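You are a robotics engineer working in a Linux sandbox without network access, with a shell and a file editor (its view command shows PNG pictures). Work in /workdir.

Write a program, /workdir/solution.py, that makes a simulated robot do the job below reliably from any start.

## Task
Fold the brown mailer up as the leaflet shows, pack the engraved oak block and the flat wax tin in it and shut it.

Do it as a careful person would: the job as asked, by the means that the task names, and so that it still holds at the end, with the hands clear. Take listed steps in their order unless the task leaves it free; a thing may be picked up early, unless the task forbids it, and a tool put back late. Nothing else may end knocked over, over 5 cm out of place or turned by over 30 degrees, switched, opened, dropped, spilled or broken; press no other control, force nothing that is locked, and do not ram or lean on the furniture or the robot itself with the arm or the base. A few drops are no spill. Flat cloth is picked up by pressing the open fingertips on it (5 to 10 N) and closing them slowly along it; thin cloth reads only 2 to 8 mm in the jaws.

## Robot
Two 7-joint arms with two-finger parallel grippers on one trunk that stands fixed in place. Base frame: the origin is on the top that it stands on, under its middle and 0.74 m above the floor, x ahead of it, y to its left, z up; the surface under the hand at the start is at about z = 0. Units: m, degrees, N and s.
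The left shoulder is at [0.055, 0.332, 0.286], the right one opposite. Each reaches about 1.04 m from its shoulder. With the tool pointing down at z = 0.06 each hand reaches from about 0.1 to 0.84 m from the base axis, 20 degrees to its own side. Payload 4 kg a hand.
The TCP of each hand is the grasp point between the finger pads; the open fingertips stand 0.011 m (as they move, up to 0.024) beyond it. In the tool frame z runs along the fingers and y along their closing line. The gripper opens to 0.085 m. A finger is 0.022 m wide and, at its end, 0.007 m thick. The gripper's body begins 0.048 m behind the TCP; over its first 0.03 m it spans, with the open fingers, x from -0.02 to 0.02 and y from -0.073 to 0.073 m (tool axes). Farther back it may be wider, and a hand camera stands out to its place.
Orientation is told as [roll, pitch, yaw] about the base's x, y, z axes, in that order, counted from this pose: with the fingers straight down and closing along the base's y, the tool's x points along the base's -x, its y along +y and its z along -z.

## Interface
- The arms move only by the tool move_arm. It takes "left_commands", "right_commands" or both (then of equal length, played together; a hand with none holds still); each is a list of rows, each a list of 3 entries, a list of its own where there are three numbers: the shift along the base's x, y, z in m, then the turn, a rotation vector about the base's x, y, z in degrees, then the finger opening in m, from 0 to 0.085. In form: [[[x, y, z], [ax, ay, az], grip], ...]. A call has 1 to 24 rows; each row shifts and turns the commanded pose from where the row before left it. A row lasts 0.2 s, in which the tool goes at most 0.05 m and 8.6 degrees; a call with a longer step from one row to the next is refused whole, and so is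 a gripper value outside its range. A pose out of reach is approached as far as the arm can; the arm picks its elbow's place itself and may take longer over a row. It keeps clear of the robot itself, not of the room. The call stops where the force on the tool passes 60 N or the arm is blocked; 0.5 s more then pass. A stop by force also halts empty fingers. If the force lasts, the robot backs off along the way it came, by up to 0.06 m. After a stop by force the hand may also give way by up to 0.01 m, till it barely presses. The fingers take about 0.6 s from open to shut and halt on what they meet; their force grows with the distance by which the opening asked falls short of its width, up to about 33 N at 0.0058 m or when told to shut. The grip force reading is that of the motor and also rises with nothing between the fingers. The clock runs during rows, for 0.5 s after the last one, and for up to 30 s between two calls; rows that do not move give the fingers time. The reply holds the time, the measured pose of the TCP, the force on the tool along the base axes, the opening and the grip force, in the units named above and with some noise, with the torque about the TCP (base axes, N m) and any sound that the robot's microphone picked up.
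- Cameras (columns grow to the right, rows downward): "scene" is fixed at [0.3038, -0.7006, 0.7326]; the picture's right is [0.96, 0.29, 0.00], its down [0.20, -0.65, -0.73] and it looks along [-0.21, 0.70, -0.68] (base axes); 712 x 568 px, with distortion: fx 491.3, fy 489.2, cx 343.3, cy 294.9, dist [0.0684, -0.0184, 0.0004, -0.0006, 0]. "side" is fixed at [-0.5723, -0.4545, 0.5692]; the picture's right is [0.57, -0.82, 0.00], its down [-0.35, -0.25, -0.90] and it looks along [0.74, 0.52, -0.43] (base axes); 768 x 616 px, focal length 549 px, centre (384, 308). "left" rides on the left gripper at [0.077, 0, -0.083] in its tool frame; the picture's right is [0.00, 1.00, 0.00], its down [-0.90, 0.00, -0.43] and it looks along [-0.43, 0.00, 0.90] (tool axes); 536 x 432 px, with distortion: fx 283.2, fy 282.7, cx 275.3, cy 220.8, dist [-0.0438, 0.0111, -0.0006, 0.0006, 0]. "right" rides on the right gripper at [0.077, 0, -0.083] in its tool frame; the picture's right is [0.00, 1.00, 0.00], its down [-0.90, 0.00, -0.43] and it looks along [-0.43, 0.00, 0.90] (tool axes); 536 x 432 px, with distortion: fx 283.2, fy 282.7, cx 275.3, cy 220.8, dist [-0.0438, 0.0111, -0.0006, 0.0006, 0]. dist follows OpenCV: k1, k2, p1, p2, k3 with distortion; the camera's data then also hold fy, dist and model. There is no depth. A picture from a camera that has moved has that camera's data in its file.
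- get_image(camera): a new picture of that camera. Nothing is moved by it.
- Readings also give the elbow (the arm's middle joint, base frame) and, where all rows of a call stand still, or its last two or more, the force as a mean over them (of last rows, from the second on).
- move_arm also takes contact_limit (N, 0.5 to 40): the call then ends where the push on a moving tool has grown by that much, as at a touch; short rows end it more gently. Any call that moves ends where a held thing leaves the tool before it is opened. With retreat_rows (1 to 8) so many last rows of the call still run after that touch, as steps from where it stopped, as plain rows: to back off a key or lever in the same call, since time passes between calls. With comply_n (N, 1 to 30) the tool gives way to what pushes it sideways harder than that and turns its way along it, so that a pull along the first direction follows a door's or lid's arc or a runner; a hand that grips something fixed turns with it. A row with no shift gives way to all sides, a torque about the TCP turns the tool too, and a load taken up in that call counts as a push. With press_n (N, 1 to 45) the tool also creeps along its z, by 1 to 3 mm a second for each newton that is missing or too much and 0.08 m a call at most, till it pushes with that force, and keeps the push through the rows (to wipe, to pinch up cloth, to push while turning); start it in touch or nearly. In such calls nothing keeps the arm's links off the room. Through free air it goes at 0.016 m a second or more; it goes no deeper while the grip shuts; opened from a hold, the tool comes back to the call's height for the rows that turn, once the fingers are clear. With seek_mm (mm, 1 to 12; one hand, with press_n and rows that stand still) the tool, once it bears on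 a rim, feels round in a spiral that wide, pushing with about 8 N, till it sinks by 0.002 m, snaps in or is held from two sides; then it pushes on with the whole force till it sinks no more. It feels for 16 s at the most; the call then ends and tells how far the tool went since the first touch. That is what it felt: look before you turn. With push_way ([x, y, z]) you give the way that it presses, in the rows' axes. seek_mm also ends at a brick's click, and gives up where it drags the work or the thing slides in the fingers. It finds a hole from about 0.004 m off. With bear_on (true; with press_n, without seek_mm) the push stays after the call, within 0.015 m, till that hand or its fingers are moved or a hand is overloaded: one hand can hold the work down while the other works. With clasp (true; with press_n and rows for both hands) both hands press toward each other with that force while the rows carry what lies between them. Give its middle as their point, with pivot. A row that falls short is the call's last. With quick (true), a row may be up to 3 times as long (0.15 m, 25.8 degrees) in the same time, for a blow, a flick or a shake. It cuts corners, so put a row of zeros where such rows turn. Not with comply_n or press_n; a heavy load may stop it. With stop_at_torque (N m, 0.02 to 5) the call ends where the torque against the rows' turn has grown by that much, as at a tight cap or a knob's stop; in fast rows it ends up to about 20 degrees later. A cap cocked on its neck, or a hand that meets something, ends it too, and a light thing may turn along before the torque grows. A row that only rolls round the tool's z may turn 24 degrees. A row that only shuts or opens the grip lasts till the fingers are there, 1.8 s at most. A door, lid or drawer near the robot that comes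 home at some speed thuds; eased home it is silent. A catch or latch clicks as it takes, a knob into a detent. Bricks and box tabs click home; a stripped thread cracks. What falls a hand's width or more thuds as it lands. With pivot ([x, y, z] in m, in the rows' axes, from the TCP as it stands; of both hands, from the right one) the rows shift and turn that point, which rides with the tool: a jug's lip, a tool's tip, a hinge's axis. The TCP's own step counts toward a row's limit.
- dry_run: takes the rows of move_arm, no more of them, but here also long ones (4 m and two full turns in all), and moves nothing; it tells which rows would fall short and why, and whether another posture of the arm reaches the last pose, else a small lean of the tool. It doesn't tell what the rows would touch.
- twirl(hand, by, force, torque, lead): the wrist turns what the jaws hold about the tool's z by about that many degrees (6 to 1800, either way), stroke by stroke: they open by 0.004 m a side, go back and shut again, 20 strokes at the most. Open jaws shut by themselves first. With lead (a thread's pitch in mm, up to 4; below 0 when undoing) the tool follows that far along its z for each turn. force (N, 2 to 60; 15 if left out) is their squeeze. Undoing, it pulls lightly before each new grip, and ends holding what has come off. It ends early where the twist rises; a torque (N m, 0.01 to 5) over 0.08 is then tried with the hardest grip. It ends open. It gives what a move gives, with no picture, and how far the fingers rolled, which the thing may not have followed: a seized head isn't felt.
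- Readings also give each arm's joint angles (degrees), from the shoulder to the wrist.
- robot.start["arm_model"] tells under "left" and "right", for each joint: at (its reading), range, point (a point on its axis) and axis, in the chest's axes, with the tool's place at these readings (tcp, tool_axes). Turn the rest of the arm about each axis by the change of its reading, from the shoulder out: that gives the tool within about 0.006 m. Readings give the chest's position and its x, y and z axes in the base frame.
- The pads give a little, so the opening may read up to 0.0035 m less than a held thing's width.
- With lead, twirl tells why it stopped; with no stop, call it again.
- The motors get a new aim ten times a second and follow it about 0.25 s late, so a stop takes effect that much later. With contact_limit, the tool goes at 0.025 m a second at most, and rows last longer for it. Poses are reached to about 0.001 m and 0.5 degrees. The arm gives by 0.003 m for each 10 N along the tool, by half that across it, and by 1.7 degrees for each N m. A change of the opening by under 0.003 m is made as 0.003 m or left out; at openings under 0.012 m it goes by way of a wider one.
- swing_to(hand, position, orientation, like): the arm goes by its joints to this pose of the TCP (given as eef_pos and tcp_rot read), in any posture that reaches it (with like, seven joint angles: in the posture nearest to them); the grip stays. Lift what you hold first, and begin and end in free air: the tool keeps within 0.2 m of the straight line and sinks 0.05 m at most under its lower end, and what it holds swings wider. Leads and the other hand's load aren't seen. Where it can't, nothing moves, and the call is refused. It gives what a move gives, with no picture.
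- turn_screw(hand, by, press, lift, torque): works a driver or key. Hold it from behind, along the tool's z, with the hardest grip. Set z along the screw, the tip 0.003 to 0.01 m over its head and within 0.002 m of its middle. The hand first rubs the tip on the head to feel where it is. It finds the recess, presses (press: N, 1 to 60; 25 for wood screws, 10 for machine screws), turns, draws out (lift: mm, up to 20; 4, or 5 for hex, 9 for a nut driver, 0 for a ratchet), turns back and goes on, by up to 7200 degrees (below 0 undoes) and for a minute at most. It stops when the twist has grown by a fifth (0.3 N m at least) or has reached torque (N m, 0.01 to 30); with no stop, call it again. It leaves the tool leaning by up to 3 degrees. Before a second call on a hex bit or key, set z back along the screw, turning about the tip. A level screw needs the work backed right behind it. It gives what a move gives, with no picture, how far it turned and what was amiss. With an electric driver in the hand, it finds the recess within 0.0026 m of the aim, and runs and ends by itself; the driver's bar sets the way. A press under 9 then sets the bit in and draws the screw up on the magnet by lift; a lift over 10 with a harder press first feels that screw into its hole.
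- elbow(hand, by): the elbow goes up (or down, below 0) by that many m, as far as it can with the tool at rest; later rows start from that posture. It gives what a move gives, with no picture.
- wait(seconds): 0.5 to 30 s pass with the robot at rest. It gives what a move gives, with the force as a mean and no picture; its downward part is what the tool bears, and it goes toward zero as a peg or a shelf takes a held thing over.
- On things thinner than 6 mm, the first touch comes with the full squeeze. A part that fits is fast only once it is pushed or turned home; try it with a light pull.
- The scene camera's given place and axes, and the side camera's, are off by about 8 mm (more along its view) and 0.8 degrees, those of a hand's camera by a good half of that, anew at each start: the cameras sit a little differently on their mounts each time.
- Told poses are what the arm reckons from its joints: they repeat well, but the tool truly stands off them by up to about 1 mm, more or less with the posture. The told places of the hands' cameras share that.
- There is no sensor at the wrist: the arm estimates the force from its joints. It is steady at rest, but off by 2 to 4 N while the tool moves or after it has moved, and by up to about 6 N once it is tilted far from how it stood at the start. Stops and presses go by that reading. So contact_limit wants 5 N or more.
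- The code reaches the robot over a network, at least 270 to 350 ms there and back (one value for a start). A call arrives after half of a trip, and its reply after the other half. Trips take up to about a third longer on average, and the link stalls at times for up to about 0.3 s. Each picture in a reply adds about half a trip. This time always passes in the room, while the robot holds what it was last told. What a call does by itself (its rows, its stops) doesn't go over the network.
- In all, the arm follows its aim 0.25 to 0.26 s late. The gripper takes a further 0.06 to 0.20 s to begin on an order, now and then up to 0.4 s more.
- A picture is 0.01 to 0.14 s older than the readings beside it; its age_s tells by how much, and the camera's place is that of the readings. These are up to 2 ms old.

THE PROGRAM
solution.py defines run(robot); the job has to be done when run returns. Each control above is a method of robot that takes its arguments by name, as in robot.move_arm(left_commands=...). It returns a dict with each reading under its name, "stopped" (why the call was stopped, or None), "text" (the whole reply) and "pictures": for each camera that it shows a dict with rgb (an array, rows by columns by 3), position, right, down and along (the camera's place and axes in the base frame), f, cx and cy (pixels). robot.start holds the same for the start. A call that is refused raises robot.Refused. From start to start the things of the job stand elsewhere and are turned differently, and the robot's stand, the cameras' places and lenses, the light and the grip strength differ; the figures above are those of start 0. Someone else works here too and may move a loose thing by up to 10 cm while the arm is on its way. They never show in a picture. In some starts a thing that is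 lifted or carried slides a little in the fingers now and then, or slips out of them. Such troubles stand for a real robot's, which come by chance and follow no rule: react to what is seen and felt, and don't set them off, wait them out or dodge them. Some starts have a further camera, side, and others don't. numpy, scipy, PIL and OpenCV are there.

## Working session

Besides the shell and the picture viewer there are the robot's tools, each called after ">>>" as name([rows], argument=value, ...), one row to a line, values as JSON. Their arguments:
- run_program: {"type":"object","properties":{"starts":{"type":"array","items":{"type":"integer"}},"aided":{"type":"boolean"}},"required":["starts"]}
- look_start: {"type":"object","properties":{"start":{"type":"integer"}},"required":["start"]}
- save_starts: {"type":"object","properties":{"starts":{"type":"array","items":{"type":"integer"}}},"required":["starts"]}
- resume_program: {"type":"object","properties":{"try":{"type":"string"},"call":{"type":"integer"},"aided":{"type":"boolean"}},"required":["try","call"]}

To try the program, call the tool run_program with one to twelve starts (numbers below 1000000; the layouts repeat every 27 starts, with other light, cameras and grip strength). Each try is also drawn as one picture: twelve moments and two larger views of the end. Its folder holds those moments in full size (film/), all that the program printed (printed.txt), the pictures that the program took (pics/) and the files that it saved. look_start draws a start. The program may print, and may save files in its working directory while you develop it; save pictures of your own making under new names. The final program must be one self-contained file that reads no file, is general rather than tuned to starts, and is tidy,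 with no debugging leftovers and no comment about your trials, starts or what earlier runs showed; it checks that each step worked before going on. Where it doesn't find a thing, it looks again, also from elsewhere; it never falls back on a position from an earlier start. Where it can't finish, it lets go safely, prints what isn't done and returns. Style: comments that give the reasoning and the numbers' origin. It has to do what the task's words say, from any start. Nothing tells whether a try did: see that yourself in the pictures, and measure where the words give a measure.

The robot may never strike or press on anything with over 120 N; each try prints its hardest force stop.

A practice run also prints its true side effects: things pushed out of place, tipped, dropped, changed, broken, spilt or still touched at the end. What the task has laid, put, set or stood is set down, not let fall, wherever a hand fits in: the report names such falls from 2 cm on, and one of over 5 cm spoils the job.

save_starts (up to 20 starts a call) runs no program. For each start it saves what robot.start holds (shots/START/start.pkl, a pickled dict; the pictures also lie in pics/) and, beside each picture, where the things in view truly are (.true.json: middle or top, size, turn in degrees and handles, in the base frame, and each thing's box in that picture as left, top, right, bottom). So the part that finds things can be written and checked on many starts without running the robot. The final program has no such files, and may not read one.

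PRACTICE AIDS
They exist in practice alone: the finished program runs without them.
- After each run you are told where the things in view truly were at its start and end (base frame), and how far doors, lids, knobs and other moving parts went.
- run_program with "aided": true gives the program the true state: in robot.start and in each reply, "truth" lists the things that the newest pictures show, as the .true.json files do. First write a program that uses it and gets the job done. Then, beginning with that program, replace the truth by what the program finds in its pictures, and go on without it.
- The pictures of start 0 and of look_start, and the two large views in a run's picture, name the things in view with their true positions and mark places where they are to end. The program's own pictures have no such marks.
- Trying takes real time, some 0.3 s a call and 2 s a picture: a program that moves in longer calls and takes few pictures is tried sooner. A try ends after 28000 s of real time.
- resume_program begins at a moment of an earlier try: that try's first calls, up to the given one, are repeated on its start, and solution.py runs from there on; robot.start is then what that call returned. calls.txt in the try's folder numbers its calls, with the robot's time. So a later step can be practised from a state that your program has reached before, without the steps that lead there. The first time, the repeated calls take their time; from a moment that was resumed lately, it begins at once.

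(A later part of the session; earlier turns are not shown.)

```bash
cd /workdir; sed -n 1,370p final/e_job.py
```

```text
# ---------------------------------------------------------------- the job

def placed(box, keys, side=1):
    """Keys in the mailer's frame, each a pose or (pose, opening), as keys for that side's hand."""
    return [(box @ key[0].on_side(side), key[1]) if isinstance(key, tuple) else box @ key.on_side(side)
            for key in keys]


def angles_of(panel, angles):
    return [{panel: angle} for angle in angles]


def apart(one, other):
    """How far two places differ: mm, with a degree as the 2 mm it makes at the mailer's side."""
    return np.linalg.norm((one.p - other.p)[:2]) + 2 * abs(wrap(one.yaw - other.yaw))


class Job:
    def __init__(self, robot):
        self.arms = Arms(robot)
        self.eyes = Eyes(self.arms)
        self.box = None      # the mailer's place
        self.angles = {}     # its folds
        self.loose = []      # the raised panels that nothing holds at their angle
        self.items = {}      # where the block and the tin lie on the table; None for one that is lost
        self.table = None    # the plan's cells that are table, with nothing else on it
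        self.holder = self.grip = None   # the hand that pinches the front wall, and its pose on the mailer
        self.troubles = 0    # in the present step

    # ------------------------------------------------------------ looking

    def shape(self):
        return mailer_shape(self.box, self.angles)

    def rest(self, *hands, off=None):
        """Lifts hands to where they see the mailer and leave the other hand room over it, or over `off`."""
        work = off or self.box or Frame()
        for hand in hands or SIDE:
            side = SIDE[hand]
            watch = WATCH.shifted(0, np.clip(side * work.p[1] - 20, 0, 220), 0).on_side(side)
            if np.linalg.norm(self.arms.at[hand].p - watch.p) > 25:
                self.arms.travel(hand, watch, 85)

    def look(self, *hands, expect=None, choices=()):
        """Measures the mailer anew. With `expect`, it is trouble if it is not where it was.

        Each of the `choices` lists sets of angles that some panels may have, the likeliest first."""
        views = [self.eyes.view(hand) for hand in hands or SIDE]
        before = self.box
        self.choose(views, choices)
        self.box, self.angles = self.eyes.follow_mailer(views, self.box, self.angles, self.loose)
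        if expect and apart(before, self.box) > expect:
            raise Trouble('the mailer has moved')
        if self.holder:
            # The pads tell the wall's plane better than a picture does. Along it, it may have slid.
            self.check_pinch()
            held = self.arms.at[self.holder] @ self.grip.inverse()
            slid = held.inverse()(self.box.p)[1]
            self.box, self.grip = flat(*held((0, slid, 0))[:2], held.yaw), self.grip.shifted(0, -slid, 0)
        self.choose(views, choices)

    def choose(self, views, choices):
        """Takes the angles with which the silhouette suits the pictures best."""
        for options in choices:
            self.angles = min(({**self.angles, **option} for option in options),
                              key=lambda angles: misfit(views, mailer_shape(self.box, angles)))

    def approach(self, hand, hover, side=1, choices=()):
        """Goes over the work and looks once more, since things may be moved while the arm travels."""
        self.arms.travel(hand, eased(hand, self.box @ hover.on_side(side)), 85)
        other = OTHER[hand]
        self.look(hand, *[other] * int(self.arms.at[other].p[2] > 100), expect=20, choices=choices)

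    def survey(self, lookouts):
        self.arms.play({hand: [(self.arms.at[hand].at_height(360), 85)] for hand in SIDE})
        views = []
        for lookout in lookouts:
            for hand, side in SIDE.items():
                self.arms.swing(hand, lookout.on_side(side))
            views += [self.eyes.view(hand) for hand in SIDE]
        return views

    def find_things(self):
        views = self.survey(LOOKOUTS)
        self.eyes.learn_table(views)
        self.box = self.eyes.find_blank(views) or self.eyes.find_blank(views + self.survey(MORE_LOOKOUTS))
        if not self.box:
            raise Trouble('the mailer is not in sight')
        self.items = {name: self.eyes.find_item(name, views, self.shape()) for name in ITEM_WIDTH}
        things = self.shape() + [part for name in self.items for part in item_shape(name, self.place_of(name))]
        self.table = (shares(views)['bare'] > 0.5) | grown(footprint(things), 4)

    def place_of(self, name):
        """Where an item lies. One that is lost is looked for, from other places too."""
        views = []
        for lookouts in (LOOKOUTS, MORE_LOOKOUTS):
            if not self.items[name]:
                views += self.survey(lookouts)
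                self.items[name] = self.eyes.find_item(name, views, self.shape())
        if not self.items[name]:
            raise Trouble(f'the {name} is not in sight')
        return self.items[name]

    # ------------------------------------------------------------ holding and moving the mailer

    def work(self, hand, keys, side=1, **options):
        return self.arms.move(hand, *placed(self.box, keys, side), **options)

    def both(self, keys, **options):
        return self.arms.play({hand: placed(self.box, keys, side) for hand, side in SIDE.items()}, **options)

    def hold_down(self, hand, press):
        """Shut fingers on the base; 11 mm past the touch the arm's give makes about 25 N."""
        self.approach(hand, press.shifted(0, 0, 130))
        self.work(hand, [(press.shifted(0, 0, 130), 0), press.shifted(0, 0, 12)])
        if not self.arms.lower(hand, 20):
            raise Trouble('felt nothing to press on')
        self.arms.move(hand, self.arms.at[hand].shifted(0, 0, -11), step=5)

    def pinch(self, hand, grip):
        """Takes the front wall. It leans out by up to 20 degrees, so the fingers start further out."""
        self.let_go()
        self.rest(OTHER[hand])
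        self.approach(hand, grip.shifted(-7, 0, 130))
        self.work(hand, [(grip.shifted(-8, 0, 0).at_height(100), 55)])
        if not self.work(hand, [grip.shifted(-5, 0, 35), grip], contact_limit=12):
            raise Trouble('the fingers met something on their way over the front wall')
        self.arms.grip(hand, 0)
        self.holder, self.grip = hand, grip
        self.angles['front'] = 90
        self.check_pinch()

    def check_pinch(self):
        if not 1.2 < self.arms.width(self.holder) < 2 * CARD:
            raise Trouble('the front wall is not between the fingers')

    def carry(self, *places):
        self.arms.move(self.holder, *[place @ self.grip for place in places], step=15)
        self.box = places[-1]
        self.check_pinch()

    def let_go(self):
        if self.holder:
            hand, self.holder = self.holder, None
            self.arms.grip(hand, 40)
            self.work(hand, [self.grip.shifted(-4, 0, 0).at_height(110)])
            self.rest(hand)

    def bring(self, stand):
        """Takes the mailer to a stand by its front wall, with a new pinch where the wrist runs out."""
        for _ in range(4):
            if apart(self.box, stand) < 16:
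                return
            self.let_go()
            way = clear_way(self.box, stand)
            hand, grip, reach = plan_pinch(way, 5 if len(self.items) == 2 else 35)   # over what is packed
            if reach < 2:
                break
            self.pinch(hand, grip)
            self.carry(*way[1:reach])
            self.let_go()
            self.look()
        if apart(self.box, stand) > 16:
            raise Trouble('could not bring the mailer to where it can be worked on')

    def leave_at(self, stand):
        if self.holder:
            self.rest(OTHER[self.holder], off=stand)
            self.carry(*clear_way(self.box, stand)[1:])
            self.let_go()
        self.bring(stand)

    def hold_at(self, hand, grip, stand):
        """Ends with that pinch at that stand."""
        if self.holder != hand or not np.allclose(self.grip.p, grip.p, atol=15):
            way = clear_way(self.box, stand)[:-2]   # the stands themselves are chosen to be just in reach
            if pinch_reach(hand, grip, way) < len(way):
                self.leave_at(stand)
            self.pinch(hand, grip)
        self.carry(*clear_way(self.box, stand)[1:])

    def cramped(self):
        """Whether the blank's front wall lies flat and too near the trunk to be raised there."""
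        if self.angles.get('front', 0) > 20 or abs(self.box.yaw) > 90:
            return False
        edge = beads(self.box((-112, -140, 15)), self.box((-112, 140, 15)), 16)
        return gap(edge, TRUNK) < 0 or not plan_front(self.box)

    def draw_blank(self):
        """Slides the flat blank from under the mast, a finger in each notch between ear and wing.

        Fingers that only press on the card slip on it as easily as it slips on the table."""
        way = straight_way(self.box, FRONT_STAND)

        def finger(hand, place, u, v, z):
            tip = eased(hand, place @ pose(u, v, z, 0, 0, 180 * (hand == 'right')).on_side(SIDE[hand]))
            return tip.shifted(0, 0, abs(tip.R[2, :2]) @ PAD)

        def fingers(*keys, step=15):
            self.arms.play({hand: [(finger(hand, *key), 0) for key in keys] for hand in SIDE}, step)

        for hand in SIDE:
            self.arms.travel(hand, finger(hand, self.box, 146, 152, 130), 85)
        self.look(expect=20)
        fingers((self.box, 146, 152, 130), (self.box, 146, 152, 12), step=30)
        fingers((self.box, 146, 152, -2), (self.box, 138.3, 133, -2), step=6)
        fingers(*[(place, 138.3, 133, -2) for place in way[1:]], step=8)
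        self.box = FRONT_STAND
        fingers((self.box, 143, 145, -1), (self.box, 143, 145, 100))
        self.rest()
        self.look()

    # ------------------------------------------------------------ the block and the tin

    def bench(self):
        """The cells that the blank and the fingers round it will pass over."""
        if self.loose == ['lid']:   # it is a box by now
            return grown(footprint(self.shape()), 70 / CELL)
        places = [side_stand(side, x, y) for side in (1, -1) for x, y in ((168, 38), (232, 66))]
        shapes = [mailer_shape(place, {'front': 76, 'back': 76}) for place in places]
        if 'back' not in self.angles:
            start = self.box
            if self.cramped():
                shapes += [mailer_shape(place, {}) for place in straight_way(start, FRONT_STAND)]
                start = FRONT_STAND
            shapes += [mailer_shape(place, {'front': 76}) for place in clear_way(start, BACK_STAND)]
        return grown(footprint(sum(shapes, [])), 28 / CELL)

    def obstacles(self, name):
        """For each hand, what it has to keep off while it moves this item."""
        raised = edge_points([part for panel, part in zip(PANELS, self.shape())
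                              if panel.endswith(('lid', 'tuck', 'wing'))])[::3]
        balls = [TRUNK, fence(self.table), np.c_[raised, np.zeros(len(raised))][raised[:, 2] > 30]]
        balls += [beads(place((-25 * (other == 'block'), 0, 0)), place((25 * (other == 'block'), 0, 0)), 28)
                  for other, place in self.items.items() if other != name and place]
        return {hand: np.vstack(balls + [self.arms.balls(OTHER[hand]) + (0, 0, 0, ARM_GAP)]) for hand in SIDE}

    def park(self, name):
        """Sets an item down on bare table off the bench, if possible where it can be taken from straight above."""
        place = self.place_of(name)
        others = [part for other, at in self.items.items() if other != name and at for part in item_shape(other, at)]
        taken = self.bench() | grown(footprint(others), 30 / CELL)   # with room for the fingers
        free = ndimage.binary_closing(self.table, iterations=2) & ~taken
        room = cv2.distanceTransform(np.uint8(free), cv2.DIST_L2, 5) * CELL
        spots = PLAN_CORNER + 7 * CELL * np.argwhere(room[::7, ::7] > np.linalg.norm(ITEM_SLABS[name].corners[0]) + 12)

        def awkwardness(spot):
            upright = any(all(feasible(hand, pose(*spot, 3, 0, 0, camera), 85) for camera in (0, 90 * side))
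                          for hand, side in SIDE.items())
            return np.linalg.norm(spot - place.p[:2]) + 2000 * (not upright)

        goals = [(spot, range(0, 360, 45)) for spot in sorted(spots[(spots[:, 0] > -60) & (spots[:, 0] < 290)],
                                                              key=awkwardness)]
        set_down = self.transfer(name, goals, (0, 10, -10, 20, -20, 30, -30, 40, -40), into=None)
        if not set_down:
            raise Trouble(f'found no place for the {name} that a hand can take it to')
        self.items[name] = set_down

    def transfer(self, name, goals, leans, into):
        """Picks an item up and sets it down at one of the goals. Returns its new place, or None if
        no hand can do that."""
        arms = self.arms
        for _ in range(3):
            place = self.place_of(name)
            self.rest(off=place)
            plan = plan_transfer(name, place, goals, leans, self.obstacles(name), into, self.troubles)
            if not plan:
                return None
            hand, grasp, keys, end = plan
            arms.travel(hand, grasp.backed(ITEM_HOVER), 85)
            seen = self.items[name] = self.eyes.find_item(name, [self.eyes.view(hand)], self.shape())
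            if seen:   # either end of the block will do, and the tin is round
                seen = flat(*seen.p[:2], place.yaw + (name == 'block') * wrap(2 * (seen.yaw - place.yaw)) / 2)
                if apart(seen, place) < 25:
                    break
        else:
            raise Trouble(f'the {name} is not where it was seen')
        goal = end @ grasp.inverse() @ place
        grasp = seen @ place.inverse() @ grasp
        arms.move(hand, grasp.backed(45))
        if not arms.move(hand, grasp, contact_limit=10):
            raise Trouble(f'the fingers met something on their way down to the {name}')
        arms.grip(hand, 0)
        self.items[name] = None

        def check_grasp():
            if abs(arms.width(hand) - ITEM_WIDTH[name]) > 6:
                raise Trouble(f'the {name} is not in the fingers')

        def set_down(tip, shove=(0, 0, 0)):
            arms.move(hand, tip.at_height(arms.at[hand].p[2]))
            low = tip.shifted(0, 0, 12)
            arms.move(hand, low, low.shifted(*shove), tip.shifted(*shove).shifted(0, 0, -4), step=5, contact_limit=8)
            check_grasp()
            return arms.at[hand].p[2] < tip.p[2] + 12

        def release():
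            arms.grip(hand, ITEM_WIDTH[name] + 7)
            arms.move(hand, arms.at[hand].backed(ITEM_HOVER))

        check_grasp()
        arms.move(hand, *keys)
        check_grasp()
        if into:
            self.look(OTHER[hand])
            end = self.box @ into.inverse() @ end
        # The block is shoved up to the back wall, 10 mm off, or the tuck would come down on it.
        shove = self.box.R[:, 0] * (12 if into and name == 'block' else 0)
        if (into and apart(self.box, into) > 30) or not set_down(end, shove):
            arms.move(hand, *keys[::-1])
            set_down(grasp)
            release()
            self.items[name] = seen
            raise Trouble(f'the {name} did not go into its place')
        release()
        self.rest()
        return goal

    def clear_bench(self):
        for name in self.items:
            if (footprint(item_shape(name, self.place_of(name))) & self.bench()).any():
                self.park(name)

    def pack(self, name):
        self.leave_at(BOX_STAND)
        (u, v), cameras = BERTHS[name]
        for _ in range(2):
            goals = [(self.box((u, v, 0))[:2], [self.box.yaw + camera for camera in cameras])]
            if self.transfer(name, goals, (0, 6, -6), into=self.box):
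                del self.items[name]
                return
            self.park(name)   # it lies where it can only be taken at a slant
        raise Trouble(f'no hand can take the {name} into the mailer')

    # ------------------------------------------------------------ the folds

    def raise_front(self):
        self.clear_bench()
        self.rest()
        for _ in range(3):
            if self.cramped():
                self.draw_blank()
        plan = plan_front(self.box)
        if not plan:
            raise Trouble('the hands cannot get at the front wall')
        holder, press, lifter, keys = plan
        self.hold_down(holder, press)
        outside = keys[0].shifted(-15, 0, 0)
        self.approach(lifter, outside.shifted(0, 0, 130))
        self.work(lifter, [(outside.shifted(0, 0, 130), 0), outside.at_height(12)])
        self.work(lifter, [outside], step=5)
        self.work(lifter, keys, step=7)
        self.arms.wait(3)
        away = Frame(keys[-1].R, (-100, keys[-1].p[1], 54))
        self.work(lifter, [away, away.at_height(130)])
        self.rest(lifter)
        self.work(holder, [press.shifted(0, 0, 100)])
        self.rest()
        self.angles['front'], self.loose = 76, ['front']
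        self.look(choices=[angles_of('front', range(0, 100, 5))])
        if self.angles['front'] < 60:
            raise Trouble('the front wall did not stay up')

    def lift_lid(self):
        """Takes the tuck's edge up by friction, as at the front wall. That leaves the edge a little
        off the table, so that the finger can then go deeper and sweep it over."""
        outside = lid_edge(0, 258, 0)
        self.approach('left', outside.at_height(130))
        self.work('left', [(outside.at_height(130), 0), outside.at_height(10)])
        # Where the lid hangs over the table's edge, the finger can go below it.
```

```bash
cd /workdir; sed -n 371,720p final/e_job.py; cat final/dbg.py final/harness.py
```

```text
        self.arms.lower('left', 24)
        under = 2.5 - self.arms.at['left'].p[2]
        self.work('left', [lid_edge(0, 256, under), lid_edge(0, 244, under)], step=5)
        self.work('left', [lid_edge(angle, radius, under + 0.5 * (angle > 2)) for angle, radius in (
            (1, 244), (2, 244), (5, 244), (10, 243.3), (15, 242.3), (20, 240.7), (24, 239.3), (28, 238))], step=12)
        self.work('left', [lid_edge(*key) for key in ((20, 245, 3), (12, 252, 3), (6, 262, 3))], step=20)

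    def sweep_lid(self):
        """Folds the lid over to about 115 degrees, from where it springs back to about 55."""
        end = folded(self.angles)['tuck']((TUCK_HINGE + 62, 0, 0))
        keys = [key for key in LID_SWEEP if key.p[2] > end[2] - 40]
        self.work('left', [keys[0].shifted(max(0, end[0] + 25 - keys[0].p[0]), 0, 0)] + keys, step=22)
        self.work('left', LID_SWEEP[-2:-6:-1] + [pose(300, BACK_LINE, 150)], step=30)
        self.rest('left')
        self.choose([self.eyes.view('left')], [angles_of('lid', range(0, 90, 4))])
        self.loose = ['front', 'lid']

    def pinch_flap(self, grips, reach, what):
        """Slides open fingers `reach` mm along standing flaps and shuts them. `grips` are by hand."""
        for hand, grip in grips.items():
            self.arms.travel(hand, grip.backed(reach), 70)
        if not self.arms.play({hand: [grip] for hand, grip in grips.items()}, contact_limit=8):
            raise Trouble(f'the fingers met something on their way over {what}')
        self.arms.play({hand: [(grip, 0)] for hand, grip in grips.items()})
        if not all(1.2 < self.arms.width(hand) < 2 * CARD for hand in grips):
            raise Trouble(f'{what} is not between the fingers')

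    def raise_back(self):
        """A push on the lid only bends the lid's own hinge. But a pinched wing fixes the lid, and
        the back wall then has to follow like a crank."""
        self.clear_bench()
        back = self.angles.get('back', 0)
        self.hold_at('right', pinch_at(BACK_LINE, 90), back_stand(back))
        if back + self.angles.get('lid', 0) < 12:
            self.lift_lid()
            self.sweep_lid()
        elif back + self.angles['lid'] < 40:
            self.arms.travel('left', self.box @ pose(325, BACK_LINE, 240), 0)
            self.sweep_lid()
        slope = back + self.angles['lid']
        if slope < 40:
            raise Trouble('the lid did not come up')
        self.pinch_flap({'left': self.box @ crank_grip(back, slope)}, 130, 'the wing')
        self.angles['back'], self.loose = 45, ['front', 'back', 'lid']
        if back < 20:
            # At small angles the pull would tip the base up rather than fold the crease. So for the
            # first 60 degrees the holder spreads its fingers and bears on the base with the inner one.
            spread = self.grip.shifted(36, 0, 0).at_height(CARD - shortfall(80) - 6)
            self.work('right', [(self.grip, 30), (spread.at_height(self.grip.p[2]), 80)], step=15)
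            self.work('right', [spread], step=5)
            self.work('left', [crank_grip(angle, slope) for angle in (*np.linspace(back, 60, 7)[1:], 48, 38, 30)], step=10)
            self.work('right', [spread.at_height(self.grip.p[2]), (self.grip, 30)], step=15)
            self.arms.grip('right', 0)
            self.check_pinch()
            back = 30
        # The holder shifts the mailer as the lid comes up, so that the other hand stays within reach.
        angles = np.linspace(back, 143, 10)[1:]
        self.arms.play({'left': [back_stand(angle) @ crank_grip(angle, np.interp(angle, (back, 120), (slope, 90)))
                                 for angle in angles],
                        'right': [back_stand(angle) @ self.grip for angle in angles]}, step=12)
        self.box = FOLD_STAND
        self.arms.wait(3)
        self.work('left', [crank_grip(*fold) for fold in ((128, 90), (112, 90), (96, 88), (82, 82))], step=15)
        self.arms.grip('left', 40)
        self.arms.move('left', self.arms.at['left'].backed(125))
        self.angles.update(back=72, lid=0)
        self.rest('left')
        self.look('left', choices=[[{'back': back, 'lid': slope - back}
                                    for back in range(0, 100, 6) for slope in range(24, 110, 6)]])
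        if self.angles['back'] < 60:
            raise Trouble('the back wall did not stay up')

    def crease_back(self):
        """The lid's weight pulls the back wall out by 10 degrees, so it is folded as far as it goes.

        The leaning hand pushes on the wall itself. The lid meets the holder and is bent back, out of
        the way of the next steps; the ears meet the flat side panels and are bent back too."""
        self.hold_at('right', pinch_at(BACK_LINE, 90), BACK_STAND)
        self.look('left', expect=20)
        u, _, z = folded(self.angles)['tuck']((TUCK_HINGE + 62, 0, 0))
        # The hand leans more than the lid does, or the tuck's edge would catch on the wrist.
        inward = [pose(u, BACK_LINE, z, lean, 0, 0) for u, z, lean in (
            (u + 75, z + 30, 5), (u + 70, z - 60, 14), (u / 2 + 110, z / 2 - 45, 30), (135, 36, 42))]
        arc = [behind('back', {'back': angle}, (HALF_DEPTH + 56, BACK_LINE),
                      aim(np.interp(angle, (70, 110), (42, 35)), 0, 0)) for angle in (*range(63, 164, 10), 169, 175)]
        self.arms.travel('left', self.box @ inward[0], 0)
        self.work('left', inward[1:], step=25)
        # The ears give way only slowly, so the last degrees are taken with pauses.
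        for keys in (arc[:-2], arc[-2:-1], arc[-1:]):
            self.work('left', keys, step=10)
            self.arms.wait(3)
        self.work('right', [Frame(aim(8, 0, 90), self.grip.p)])
        self.arms.wait(7)
        self.work('right', [self.grip])
        self.work('left', arc[-2:2:-1] + [pose(u, BACK_LINE, z, lean, 0, 0) for u, z, lean in (
            (120, 45, 36), (170, 45, 33), (235, 35, 20), (280, 45, 5), (285, 150, 0))], step=20)
        self.angles.update({'back': 84, 'lid': -42, 'left back ear': -38, 'right back ear': -38})
        self.rest('left')
        self.look('left', choices=[[{'back': back, 'lid': slope - back}
                                    for back in range(40, 96, 4) for slope in range(24, 100, 6)]])
        if self.angles['back'] < 76:
            raise Trouble('the back wall leans out too far')

    def side_look(self, hand, *choices):
        self.approach(hand, pose(-12, 135, 185, 0, 0, 90), SIDE[hand], choices)

    def hold_for(self, hand, x, y):
        """The other hand takes the front wall, well away from the side where this one is to work."""
        side = SIDE[hand]
        self.hold_at(OTHER[hand], pinch_at(-45, -90).on_side(side), side_stand(side, x, y))

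    def fold_ears(self, hand):
        arms, side = self.arms, SIDE[hand]
        self.hold_for(hand, 205, 54)
        self.side_look(hand)
        arms.grip(hand, 0)
        arms.swing(hand, self.box @ FRONT_EAR[0].at_height(90).on_side(side))
        self.work(hand, FRONT_EAR, side, step=15)
        arms.wait(4)
        self.work(hand, FRONT_EAR[-2:3:-1] + [pose(-15, 135, 32, 0, 0, 30), pose(-10, 140, 100, 0, 0, 30)], side, step=20)
        for part, step in ((BACK_EAR[:4], 25), (BACK_EAR[4:], 15)):
            stands = [side_stand(side, *at) for at, _ in part]
            arms.play({hand: [eased(hand, stand @ key.on_side(side)) for stand, (_, key) in zip(stands, part)],
                       self.holder: [stand @ self.grip for stand in stands]}, step)
            self.box = stands[-1]
        arms.wait(4)
        away = [BACK_EAR[-2][1], BACK_EAR[-3][1], pose(0, 140, 40, 5, 15, 125), pose(-10, 150, 130, 5, 10, 100)]
        arms.move(hand, *[eased(hand, key) for key in placed(self.box, away, side)], step=20)
        self.check_pinch()
        ears = (f'{hand} front ear', f'{hand} back ear')
        self.angles.update(dict.fromkeys(ears, 85))
        self.side_look(hand, *[angles_of(ear, (85, 5, -20, -45)) for ear in ears])
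        if min(self.angles[ear] for ear in ears) < 85:
            raise Trouble('an ear did not stay in')

    def roll_wall(self, hand):
        arms, side = self.arms, SIDE[hand]
        self.hold_for(hand, 232, 66)
        self.side_look(hand)
        arms.clicks = 0
        # The holder tips the mailer up, so that the fingers get under the side panel.
        arms.grip(hand, 0)
        outside = pose(-8, 280, 12, 20, 32, 80)
        arms.swing(hand, self.box @ outside.at_height(110).on_side(side))
        self.work(hand, [outside], side)
        held = arms.at[self.holder]
        arms.move(self.holder, held.shifted(6, 0, 38), step=10)
        self.work(hand, [outside.shifted(0, -10, -3), outside.shifted(0, -37, -3)], side, step=10)
        arms.play({self.holder: [held], hand: placed(self.box, SIDE_WALL[:1], side)}, step=10)
        self.work(hand, SIDE_WALL[1:], side, step=13)
        # The outer pad stays on the outer wall while the inner one draws the inner wall to it.
        self.work(hand, [(pose(0, 106 - opening / 2, 16, 0, 0, 0), opening) for opening in (30, 24, 18)], side)
        # Then the pads slide down the pinched wall and drag the tabs into their slots.
        for _ in range(4):
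            self.work(hand, [(pose(0, 99, 24, 0, 0, 0), 17)], side)
            self.work(hand, [(pose(0, 100, 24, 0, 0, 0), 0)], side)
            self.work(hand, [pose(0, 100, -3, 0, 0, 0)], side, step=1.5)
            self.work(hand, [pose(0, 100, 7, 0, 0, 0)], side)
            if arms.clicks:
                break
        arms.grip(hand, 40)
        self.work(hand, [pose(0, 101, 90, 0, 0, 0)], side)
        if not arms.clicks:   # a push on top, 7 mm past the touch
            arms.grip(hand, 0)
            self.work(hand, [pose(10, 98, 78, 0, 0, 0)], side)
            self.work(hand, [pose(10, 98, 63, 0, 0, 0)], side, step=3)
            arms.wait(2)
        self.work(hand, [pose(0, 98, 130, 0, 0, 0)], side)
        if not arms.clicks:
            raise Trouble('its tabs did not click home')
        self.angles.update({f'{hand} outer': 90, f'{hand} top': 82, f'{hand} inner': 98, f'{hand} front ear': 90,
                            f'{hand} back ear': 90, 'front': 90, 'back': 88})
        self.loose = ['lid']

    def hold_by_the_right(self):
        """A shallow pinch, over what is packed, leaning out of the other hand's way."""
        self.hold_at('right', pinch_at(-55, 90, z=35, lean_v=-10), TUCK_STAND)

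    def stand_lid(self, radius):
        """Pushes the lid 14 degrees past upright, from behind its far end; it springs back to upright."""
        self.hold_by_the_right()
        self.rest('left')
        self.look('left')
        now = vec(self.angles['back'], min(self.angles['lid'] - 6, -10))
        keys = [pose(*folded({'back': back, 'lid': lid})['lid']((LID_HINGE + radius, 60, 0)) + (11, 0, -22))
                for back, lid in np.linspace(now, (90, 16), 8)]
        self.arms.travel('left', self.box @ keys[0].shifted(8, 0, 0).at_height(280), 0)
        self.work('left', [keys[0].shifted(8, 0, 0)] + keys, step=15)
        self.arms.wait(3)
        clear = keys[-1].shifted(radius / 3, 0, 0)
        self.work('left', [clear, clear.shifted(10, 0, 60)], step=20)
        self.rest('left')
        self.angles.update(back=88, lid=0)
        self.look('left', choices=[angles_of('lid', range(-50, 20, 3))])
        if self.angles['lid'] < -15:
            raise Trouble('the lid did not stay upright')

    def crease_wings(self):
        """Both at once, so that their pulls cancel and the box needs no holder."""
        self.leave_at(BOX_STAND)
        self.rest()
        self.look()
        lid = self.angles['lid']
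        self.pinch_flap({hand: self.box @ wing_grip(lid, 0).on_side(side) for hand, side in SIDE.items()}, 125, 'a wing')
        self.both([wing_grip(lid * (1 - wing / 105), wing) for wing in range(15, 106, 15)])
        self.arms.wait(3)
        self.both([wing_grip(0, wing) for wing in (90, 75, 62)])
        self.both([(wing_grip(0, 62), 30)])
        self.both([wing_grip(0, 62).backed(125)])
        self.rest()
        self.angles.update({'lid': 0, **dict.fromkeys(WINGS, 60)})
        self.look(choices=[angles_of(wing, range(0, 90, 10)) for wing in WINGS])
        if min(self.angles[wing] for wing in WINGS) < 40:
            raise Trouble('a wing did not keep its crease')

    def crease_tuck(self):
        """The lid is drawn back as the tuck is rolled forward, so that the hand stays nearly upright."""
        self.hold_by_the_right()
        self.rest('left')
        self.look('left', expect=20)
        self.pinch_flap({'left': self.box @ tuck_grip(self.angles['lid'], 0)}, 75, 'the tuck')
        self.work('left', [tuck_grip(*key) for key in ((-20, 20), (-40, 40), (-58, 58), (-62, 75), (-62, 92), (-62, 108))],
                  step=15)
        self.arms.wait(3)
        self.work('left', [tuck_grip(-50, 86), tuck_grip(-36, 63)])
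        self.arms.grip('left', 40)
        self.work('left', [tuck_grip(-36, 63).backed(55)])
        self.rest('left')
        self.angles.update(lid=-25, tuck=55)
        self.look('left', choices=[angles_of('tuck', range(0, 90, 5))])
        if self.angles['tuck'] < 35:
            raise Trouble('the tuck did not keep its crease')

    def look_at_lid(self):
        """From 30 degrees on the wings reach down inside the side walls; above that they spring out."""
        self.rest()
        self.look(choices=[[{'lid': lid, 'tuck': tuck, **dict.fromkeys(WINGS, 88 if lid >= 30 else 60)}
                            for lid in range(90, -21, -3) for tuck in (90, 70, 50)]])

    def lower_lid(self):
        """Each hand holds a wing square to the lid and brings it down inside the side wall. There
        the wings' friction keeps the lid about half shut, if it is let back slowly."""
        self.leave_at(BOX_STAND)
        self.look_at_lid()
        lid = np.clip(self.angles['lid'] - 3, -6, 15)
        start, opening = corner_hold(lid, 60, 8, 26, 84)
        for hand, side in SIDE.items():
            self.arms.travel(hand, self.box @ start.shifted(8, 55, 55).on_side(side), 85)
        self.look(expect=20)
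        self.both([(start.shifted(*by), opening) for by in ((8, 55, 55), (4, 28, 10), (2, 4, 0))], step=15)
        self.both([corner_hold(*key) for key in (
            (lid + 3, 80, 8, 26, 84), (lid + 3, 99, 8, 26, 84), (20, 99, 8, 24, 84), (30, 99, 10, 23, 85),
            (40, 99, 12, 22, 86), (50, 99, 14, 22, 87), (65, 97, 17, 22, 91))], step=8)
        self.arms.wait(3)
        self.both([corner_hold(65, 84, 17, 22, 91)], step=8)
        self.both([corner_hold(lid, 84, 15, 22, 91) for lid in range(58, 29, -7)], step=3)
        last = corner_hold(30, 84, 15, 22, 91)[0]
        self.both([last.shifted(15, 60, 15), last.shifted(15, 80, 60)], step=20)
        self.box = self.box @ flat(-9, 0)   # the push on the lid slides the box
        self.look_at_lid()
        if self.angles['lid'] < 33:
            raise Trouble('the wings did not stay inside the walls')

    def tuck_in(self):
        """One hand backs the box. The other bends the tuck under and leads it behind the front wall."""
        if self.angles['lid'] < 33:
            self.lower_lid()
        # A jolt would let the lid slip up, so the box is not touched till a pad is over the lid.
        self.approach('left', pose(108, 20, 140, 12, 0, 0))
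        self.work('left', [(pose(92, 20, 45, 15, 0, 0), 80), pose(80, 20, 40, 15, 0, 0)], step=15)
        first, opening = nose_hold(min(45, self.angles['lid'] - 3), 62, 46, 94, 4)
        self.arms.travel('right', self.box @ first.shifted(0, 0, 50), opening)
        self.work('right', [first, nose_hold(45, 70, 48, 92, 4)], step=10)
        self.work('left', [pose(69, 20, 40, 15, 0, 0)], step=3)
        keys = [nose_hold(*key) for key in (
            (46, 80, 48, 92, 4), (47, 92, 48, 90, 4), (48, 105, 47, 84, 3), (49, 118, 46, 80),
            (58, 118, 40, 78), (64, 114, 34, 78), (70, 108, 26, 80), (75, 104, 17, 84))]
        self.work('right', keys, step=10)
        last, opening = keys[-1]
        self.work('right', [(last.shifted(*(-8 * last.R[:, 1])), opening + 16)])
        self.work('right', [last.shifted(-12, 0, 30)], step=5)
        over = pose(-30, 0, 150, -10, 0, 90)
        self.work('right', [over])
        self.arms.grip('right', 0)
        self.work('right', [over.at_height(69)], step=12)
        self.arms.wait(4)
        self.work('right', [over])
        self.work('left', [pose(95, 20, 150, 15, 0, 0)])
        self.look_at_lid()
        if self.angles['lid'] < 85 or self.angles['tuck'] < 90:
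            raise Trouble('the lid did not stay shut')

    # ------------------------------------------------------------ the whole

    def back_off(self):
        """Opens the fingers, draws them back the way they point, and lifts the hands clear."""
        self.holder = None
        for hand in SIDE:
            if self.arms.at[hand].p[2] < LANE - 40:
                if 1.2 < self.arms.width(hand) < 20:
                    self.arms.grip(hand, 35)
                self.arms.move(hand, self.arms.at[hand].backed(90), step=20)
        self.rest()

    def steps(self):
        return [('find the mailer, the block and the tin', self.find_things),
                ('raise the front wall', self.raise_front),
                ('raise the back wall', self.raise_back),
                ('crease the back wall', self.crease_back),
                ('fold in the left ears', lambda: self.fold_ears('left')),
                ('fold in the right ears', lambda: self.fold_ears('right')),
                ('roll the right wall over', lambda: self.roll_wall('right')),
                ('roll the left wall over', lambda: self.roll_wall('left')),
                ('pack the block', lambda: self.pack('block')),
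                ('pack the tin', lambda: self.pack('tin')),
                ('stand the lid upright', lambda: self.stand_lid(LID + 63)),
                ('crease the wings', self.crease_wings),
                ('crease the tuck', self.crease_tuck),
                ('stand the lid upright again', lambda: self.stand_lid(LID)),
                ('lower the lid with its wings inside', self.lower_lid),
                ('tuck the lid in', self.tuck_in)]

    def attempt(self, what, step):
        """Tries a step up to four times, with a fresh look after each trouble."""
        for self.troubles in range(4):
            try:
                if self.troubles and self.box:
                    self.look()
                step()
                return True
            except Trouble as trouble:
                print(f'Trying to {what}: {trouble}.')
            try:
                self.back_off()
            except Trouble as trouble:
                print(f'Backing off: {trouble}.')
        return False


def run(robot):
    job = Job(robot)
    steps = job.steps()
    for index, (what, step) in enumerate(steps):
        if not job.attempt(what, step):
            print('Not done: ' + '; '.join(what for what, _ in steps[index:]) + '.')
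            return
    print('The mailer is folded, packed and shut.')
np.set_printoptions(suppress=True,precision=1,linewidth=200)
SHORT={'front wall':'front','back wall':'back','lid':'lid','tuck flap':'tuck'}
for a in SIDE:
    for k,v in(('front ear','front ear'),('back ear','back ear'),('outer wall','outer'),('wall top','top'),('inner wall','inner'),('lid wing','wing')): SHORT[a+' '+k]=a+' '+v
class Truth:
    def __init__(s,robot): s.robot=robot; s.ang={}; s.things={}; s.M=None
    def take(s,lst):
        th={x['name']:x for x in lst}; s.things.update(th); s.new={}
        for k,x in th.items():
            if 'now' in x and k[13:] in SHORT: s.new[SHORT[k[13:]]]=x['now']
        s.ang.update(s.new); m=th.get('brown mailer')
        if m:
            yaw=m['yaw']+90; c=vec(*m['centre'])*1000
            A=[(0,0)];B=[c[:2]]
            for k,x in th.items():
                if 'pivot' in x and k[13:] in('left outer wall','right outer wall','back wall','front wall'):
                    A.append(PANELS[SHORT[k[13:]]][1]); B.append(vec(*x['pivot'][:2])*1000)
            A=np.array(A,float);B=np.array(B)
            s.M=flat(*(B-A@turn([0,0,yaw])[:2,:2].T).mean(0),yaw)
        return s.M
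    def __call__(s,cam='scene'): return s.take(s.robot.get_image(camera=cam)['truth'])
def fm(M): return f'({M.p[0]:.1f},{M.p[1]:.1f},{M.yaw:.1f})'
def st(arms,M,h,tag=''):
    r=arms.reply; T=arms.measured(h)
    print(tag,h[0],r['t'],M.inverse()(T.p),'F',M.R.T@vec(*r[h+'_force']),'g',round(arms.width(h),1),'q',[round(x) for x in r[h+'_joint angles']],r['stopped'] or '')
import pickle, base64, zlib, time, traceback
class Counted:
    def __init__(s,robot): s.r=robot; s.n=0; s.start=robot.start; s.Refused=robot.Refused; s.truth=Truth(robot); s.t=robot.start['t']
    def __getattr__(s,k):
        def f(**kw):
            s.n+=1; r=getattr(s.r,k)(**kw); s.t=r.get('t',s.t)
            if r.get('truth') and k=='get_image': s.truth.take(r['truth'])
            if r.get('stopped') or 'heard' in r.get('text','') or 'out of reach' in r.get('text',''):
                LOG(f'   call {s.n} {k}:',str(r.get('stopped'))[:110],[l for l in r['text'].split('\n') if l.startswith('heard')])
            if k in('move_arm','wait'):
                F={h:vec(*r[h+'_force']) for h in SIDE}
                if max(np.linalg.norm(x) for x in F.values())>32: LOG(f'   call {s.n} force',F)
            return r
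        return f
def LOG(*a):
    with open('log.txt','a') as f: print(*a,file=f)
def fa(A,keys=None): return ' '.join(f"{''.join(w[0] for w in k.split()) if ' ' in k else k}={A[k]:.0f}" for k in (keys or A) if k in A and (keys or abs(A[k])>4))
KEEP=('box','angles','loose','items','table','holder','grip')
def dump(job):
    fr=lambda x:('F',x.R.tolist(),x.p.tolist()) if isinstance(x,Frame) else {k:fr(v) for k,v in x.items()} if isinstance(x,dict) else x
    return fr({'job':{k:getattr(job,k) for k in KEEP+tuple(k for k in vars(job) if k not in KEEP+('arms','eyes') and not callable(getattr(job,k)))},'mount':job.eyes.mount,'table':job.eyes.table,'at':job.arms.at,'opening':job.arms.opening})
def undump(job,d):
    fr=lambda x:Frame(np.array(x[1]),x[2]) if isinstance(x,tuple) and len(x)==3 and isinstance(x[0],str) else {k:fr(v) for k,v in x.items()} if isinstance(x,dict) else x
    d=fr(d); vars(job).update(d['job']); job.eyes.mount=d['mount']; job.eyes.table=d['table']; job.arms.at=d['at']; job.arms.opening=d['opening']
def run(robot):
    rb=Counted(robot); job=Job(rb); T=rb.truth; first=0; cnt=[0]
    for (t,k),blob in sorted(RESUME.items(),key=lambda x:abs(x[0][0]-robot.start['t']))[:1]:
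        if abs(t-robot.start['t'])<5: undump(job,pickle.loads(zlib.decompress(base64.b64decode(blob)))); first=k
    view=job.eyes.view
    def view2(hand):
        v=view(hand); v.n=rb.n
        with open(f'view_{rb.n:03d}.pkl','wb') as f: pickle.dump(dict(hand=hand,balls=np.vstack([TRUNK]+[job.arms.balls(h) for h in SIDE]),state=dump(job)|{'job':{k:x for k,x in dump(job)['job'].items() if k!='table'}},pic={k:x for k,x in rb.last.items() if k!='rgb'},jpg=cv2.imencode('.png',np.uint8(rb.last['rgb']))[1],truth=(T.M and numbers_of(T.M),dict(T.ang),{k:x for k,x in T.things.items() if k.startswith(('engr','flat'))})),f)
        return v
    gi=rb.get_image
    def get_image(**kw): r=gi(**kw); rb.last=r['pictures'][kw['camera']]; return r
    rb.get_image=get_image; job.eyes.view=view2
    last={}
    def report(tag):
        s=f' {tag} c{rb.n} t{rb.t:.0f} {fm(job.box)} {fa(job.angles,job.loose) if job.loose else ""}'
        if T.M: e=T.M.inverse()@job.box; s+=f' | err{fm(e)} true {fa(T.ang,[k for k in T.ang if abs(T.ang[k]-last.get(k,0))>2.5] or [0])}'; last.update({k:x for k,x in T.ang.items() if abs(x-last.get(k,0))>2.5})
        LOG(s)
    look=job.look
    def look2(*a,**k):
        t=time.process_time()
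        try: return look(*a,**k)
        finally: report(f'look {"".join(h[0] for h in a)} {time.process_time()-t:.0f}s '+' '.join('['+fa(job.angles,list(o[0]))+'|'+fa(T.ang,list(o[0]))+']' for o in k.get('choices',())))
    job.look=look2; fi=job.eyes.find_item
    def fi2(name,v,m):
        r=fi(name,v,m); x=T.things.get({'block':'engraved oak block','tin':'flat wax tin'}[name])
        LOG('  item',name,f'c{rb.n}',r and fm(r),x and f"| true {vec(*x['centre'])*1000} {x['yaw']}"); return r
    job.eyes.find_item=fi2
    for nm in('draw_blank','pinch','park','carry','lift_lid'):
        def w(*a,f=getattr(job,nm),nm=nm):
            LOG(f' >{nm} c{rb.n}',*([a[0],a[1].p,round(a[1].yaw)] if nm=='pinch' else [fm(a[-1])] if nm=='carry' else a)); return f(*a)
        setattr(job,nm,w)
    global print
    bo=job.back_off
    def back_off():
        LOG('!! trouble at call',rb.n,traceback.format_exc(limit=0).strip() if False else ''); cnt[0]+=1
        if cnt[0]>MAXTROUBLE: raise SystemExit
        bo()
    job.back_off=back_off
    try:
      for k,(what,step) in enumerate(job.steps()):
        if k<first: continue
        LOG(f'== {k} {what} call {rb.n} t {rb.t}')
        pickle.dump((rb.t,dump(job)),open(f'state_{k}.pkl','wb'))
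        if k>=first+NSTEPS or k>LAST: break
        if not job.attempt(what,step): LOG('GAVE UP'); break
        if k==0: report('found')
      else: print('DONE')
    except SystemExit: pass
    except Exception: LOG(traceback.format_exc()); print(traceback.format_exc()[-600:])
    LOG('end call',rb.n,'t',rb.t)
```

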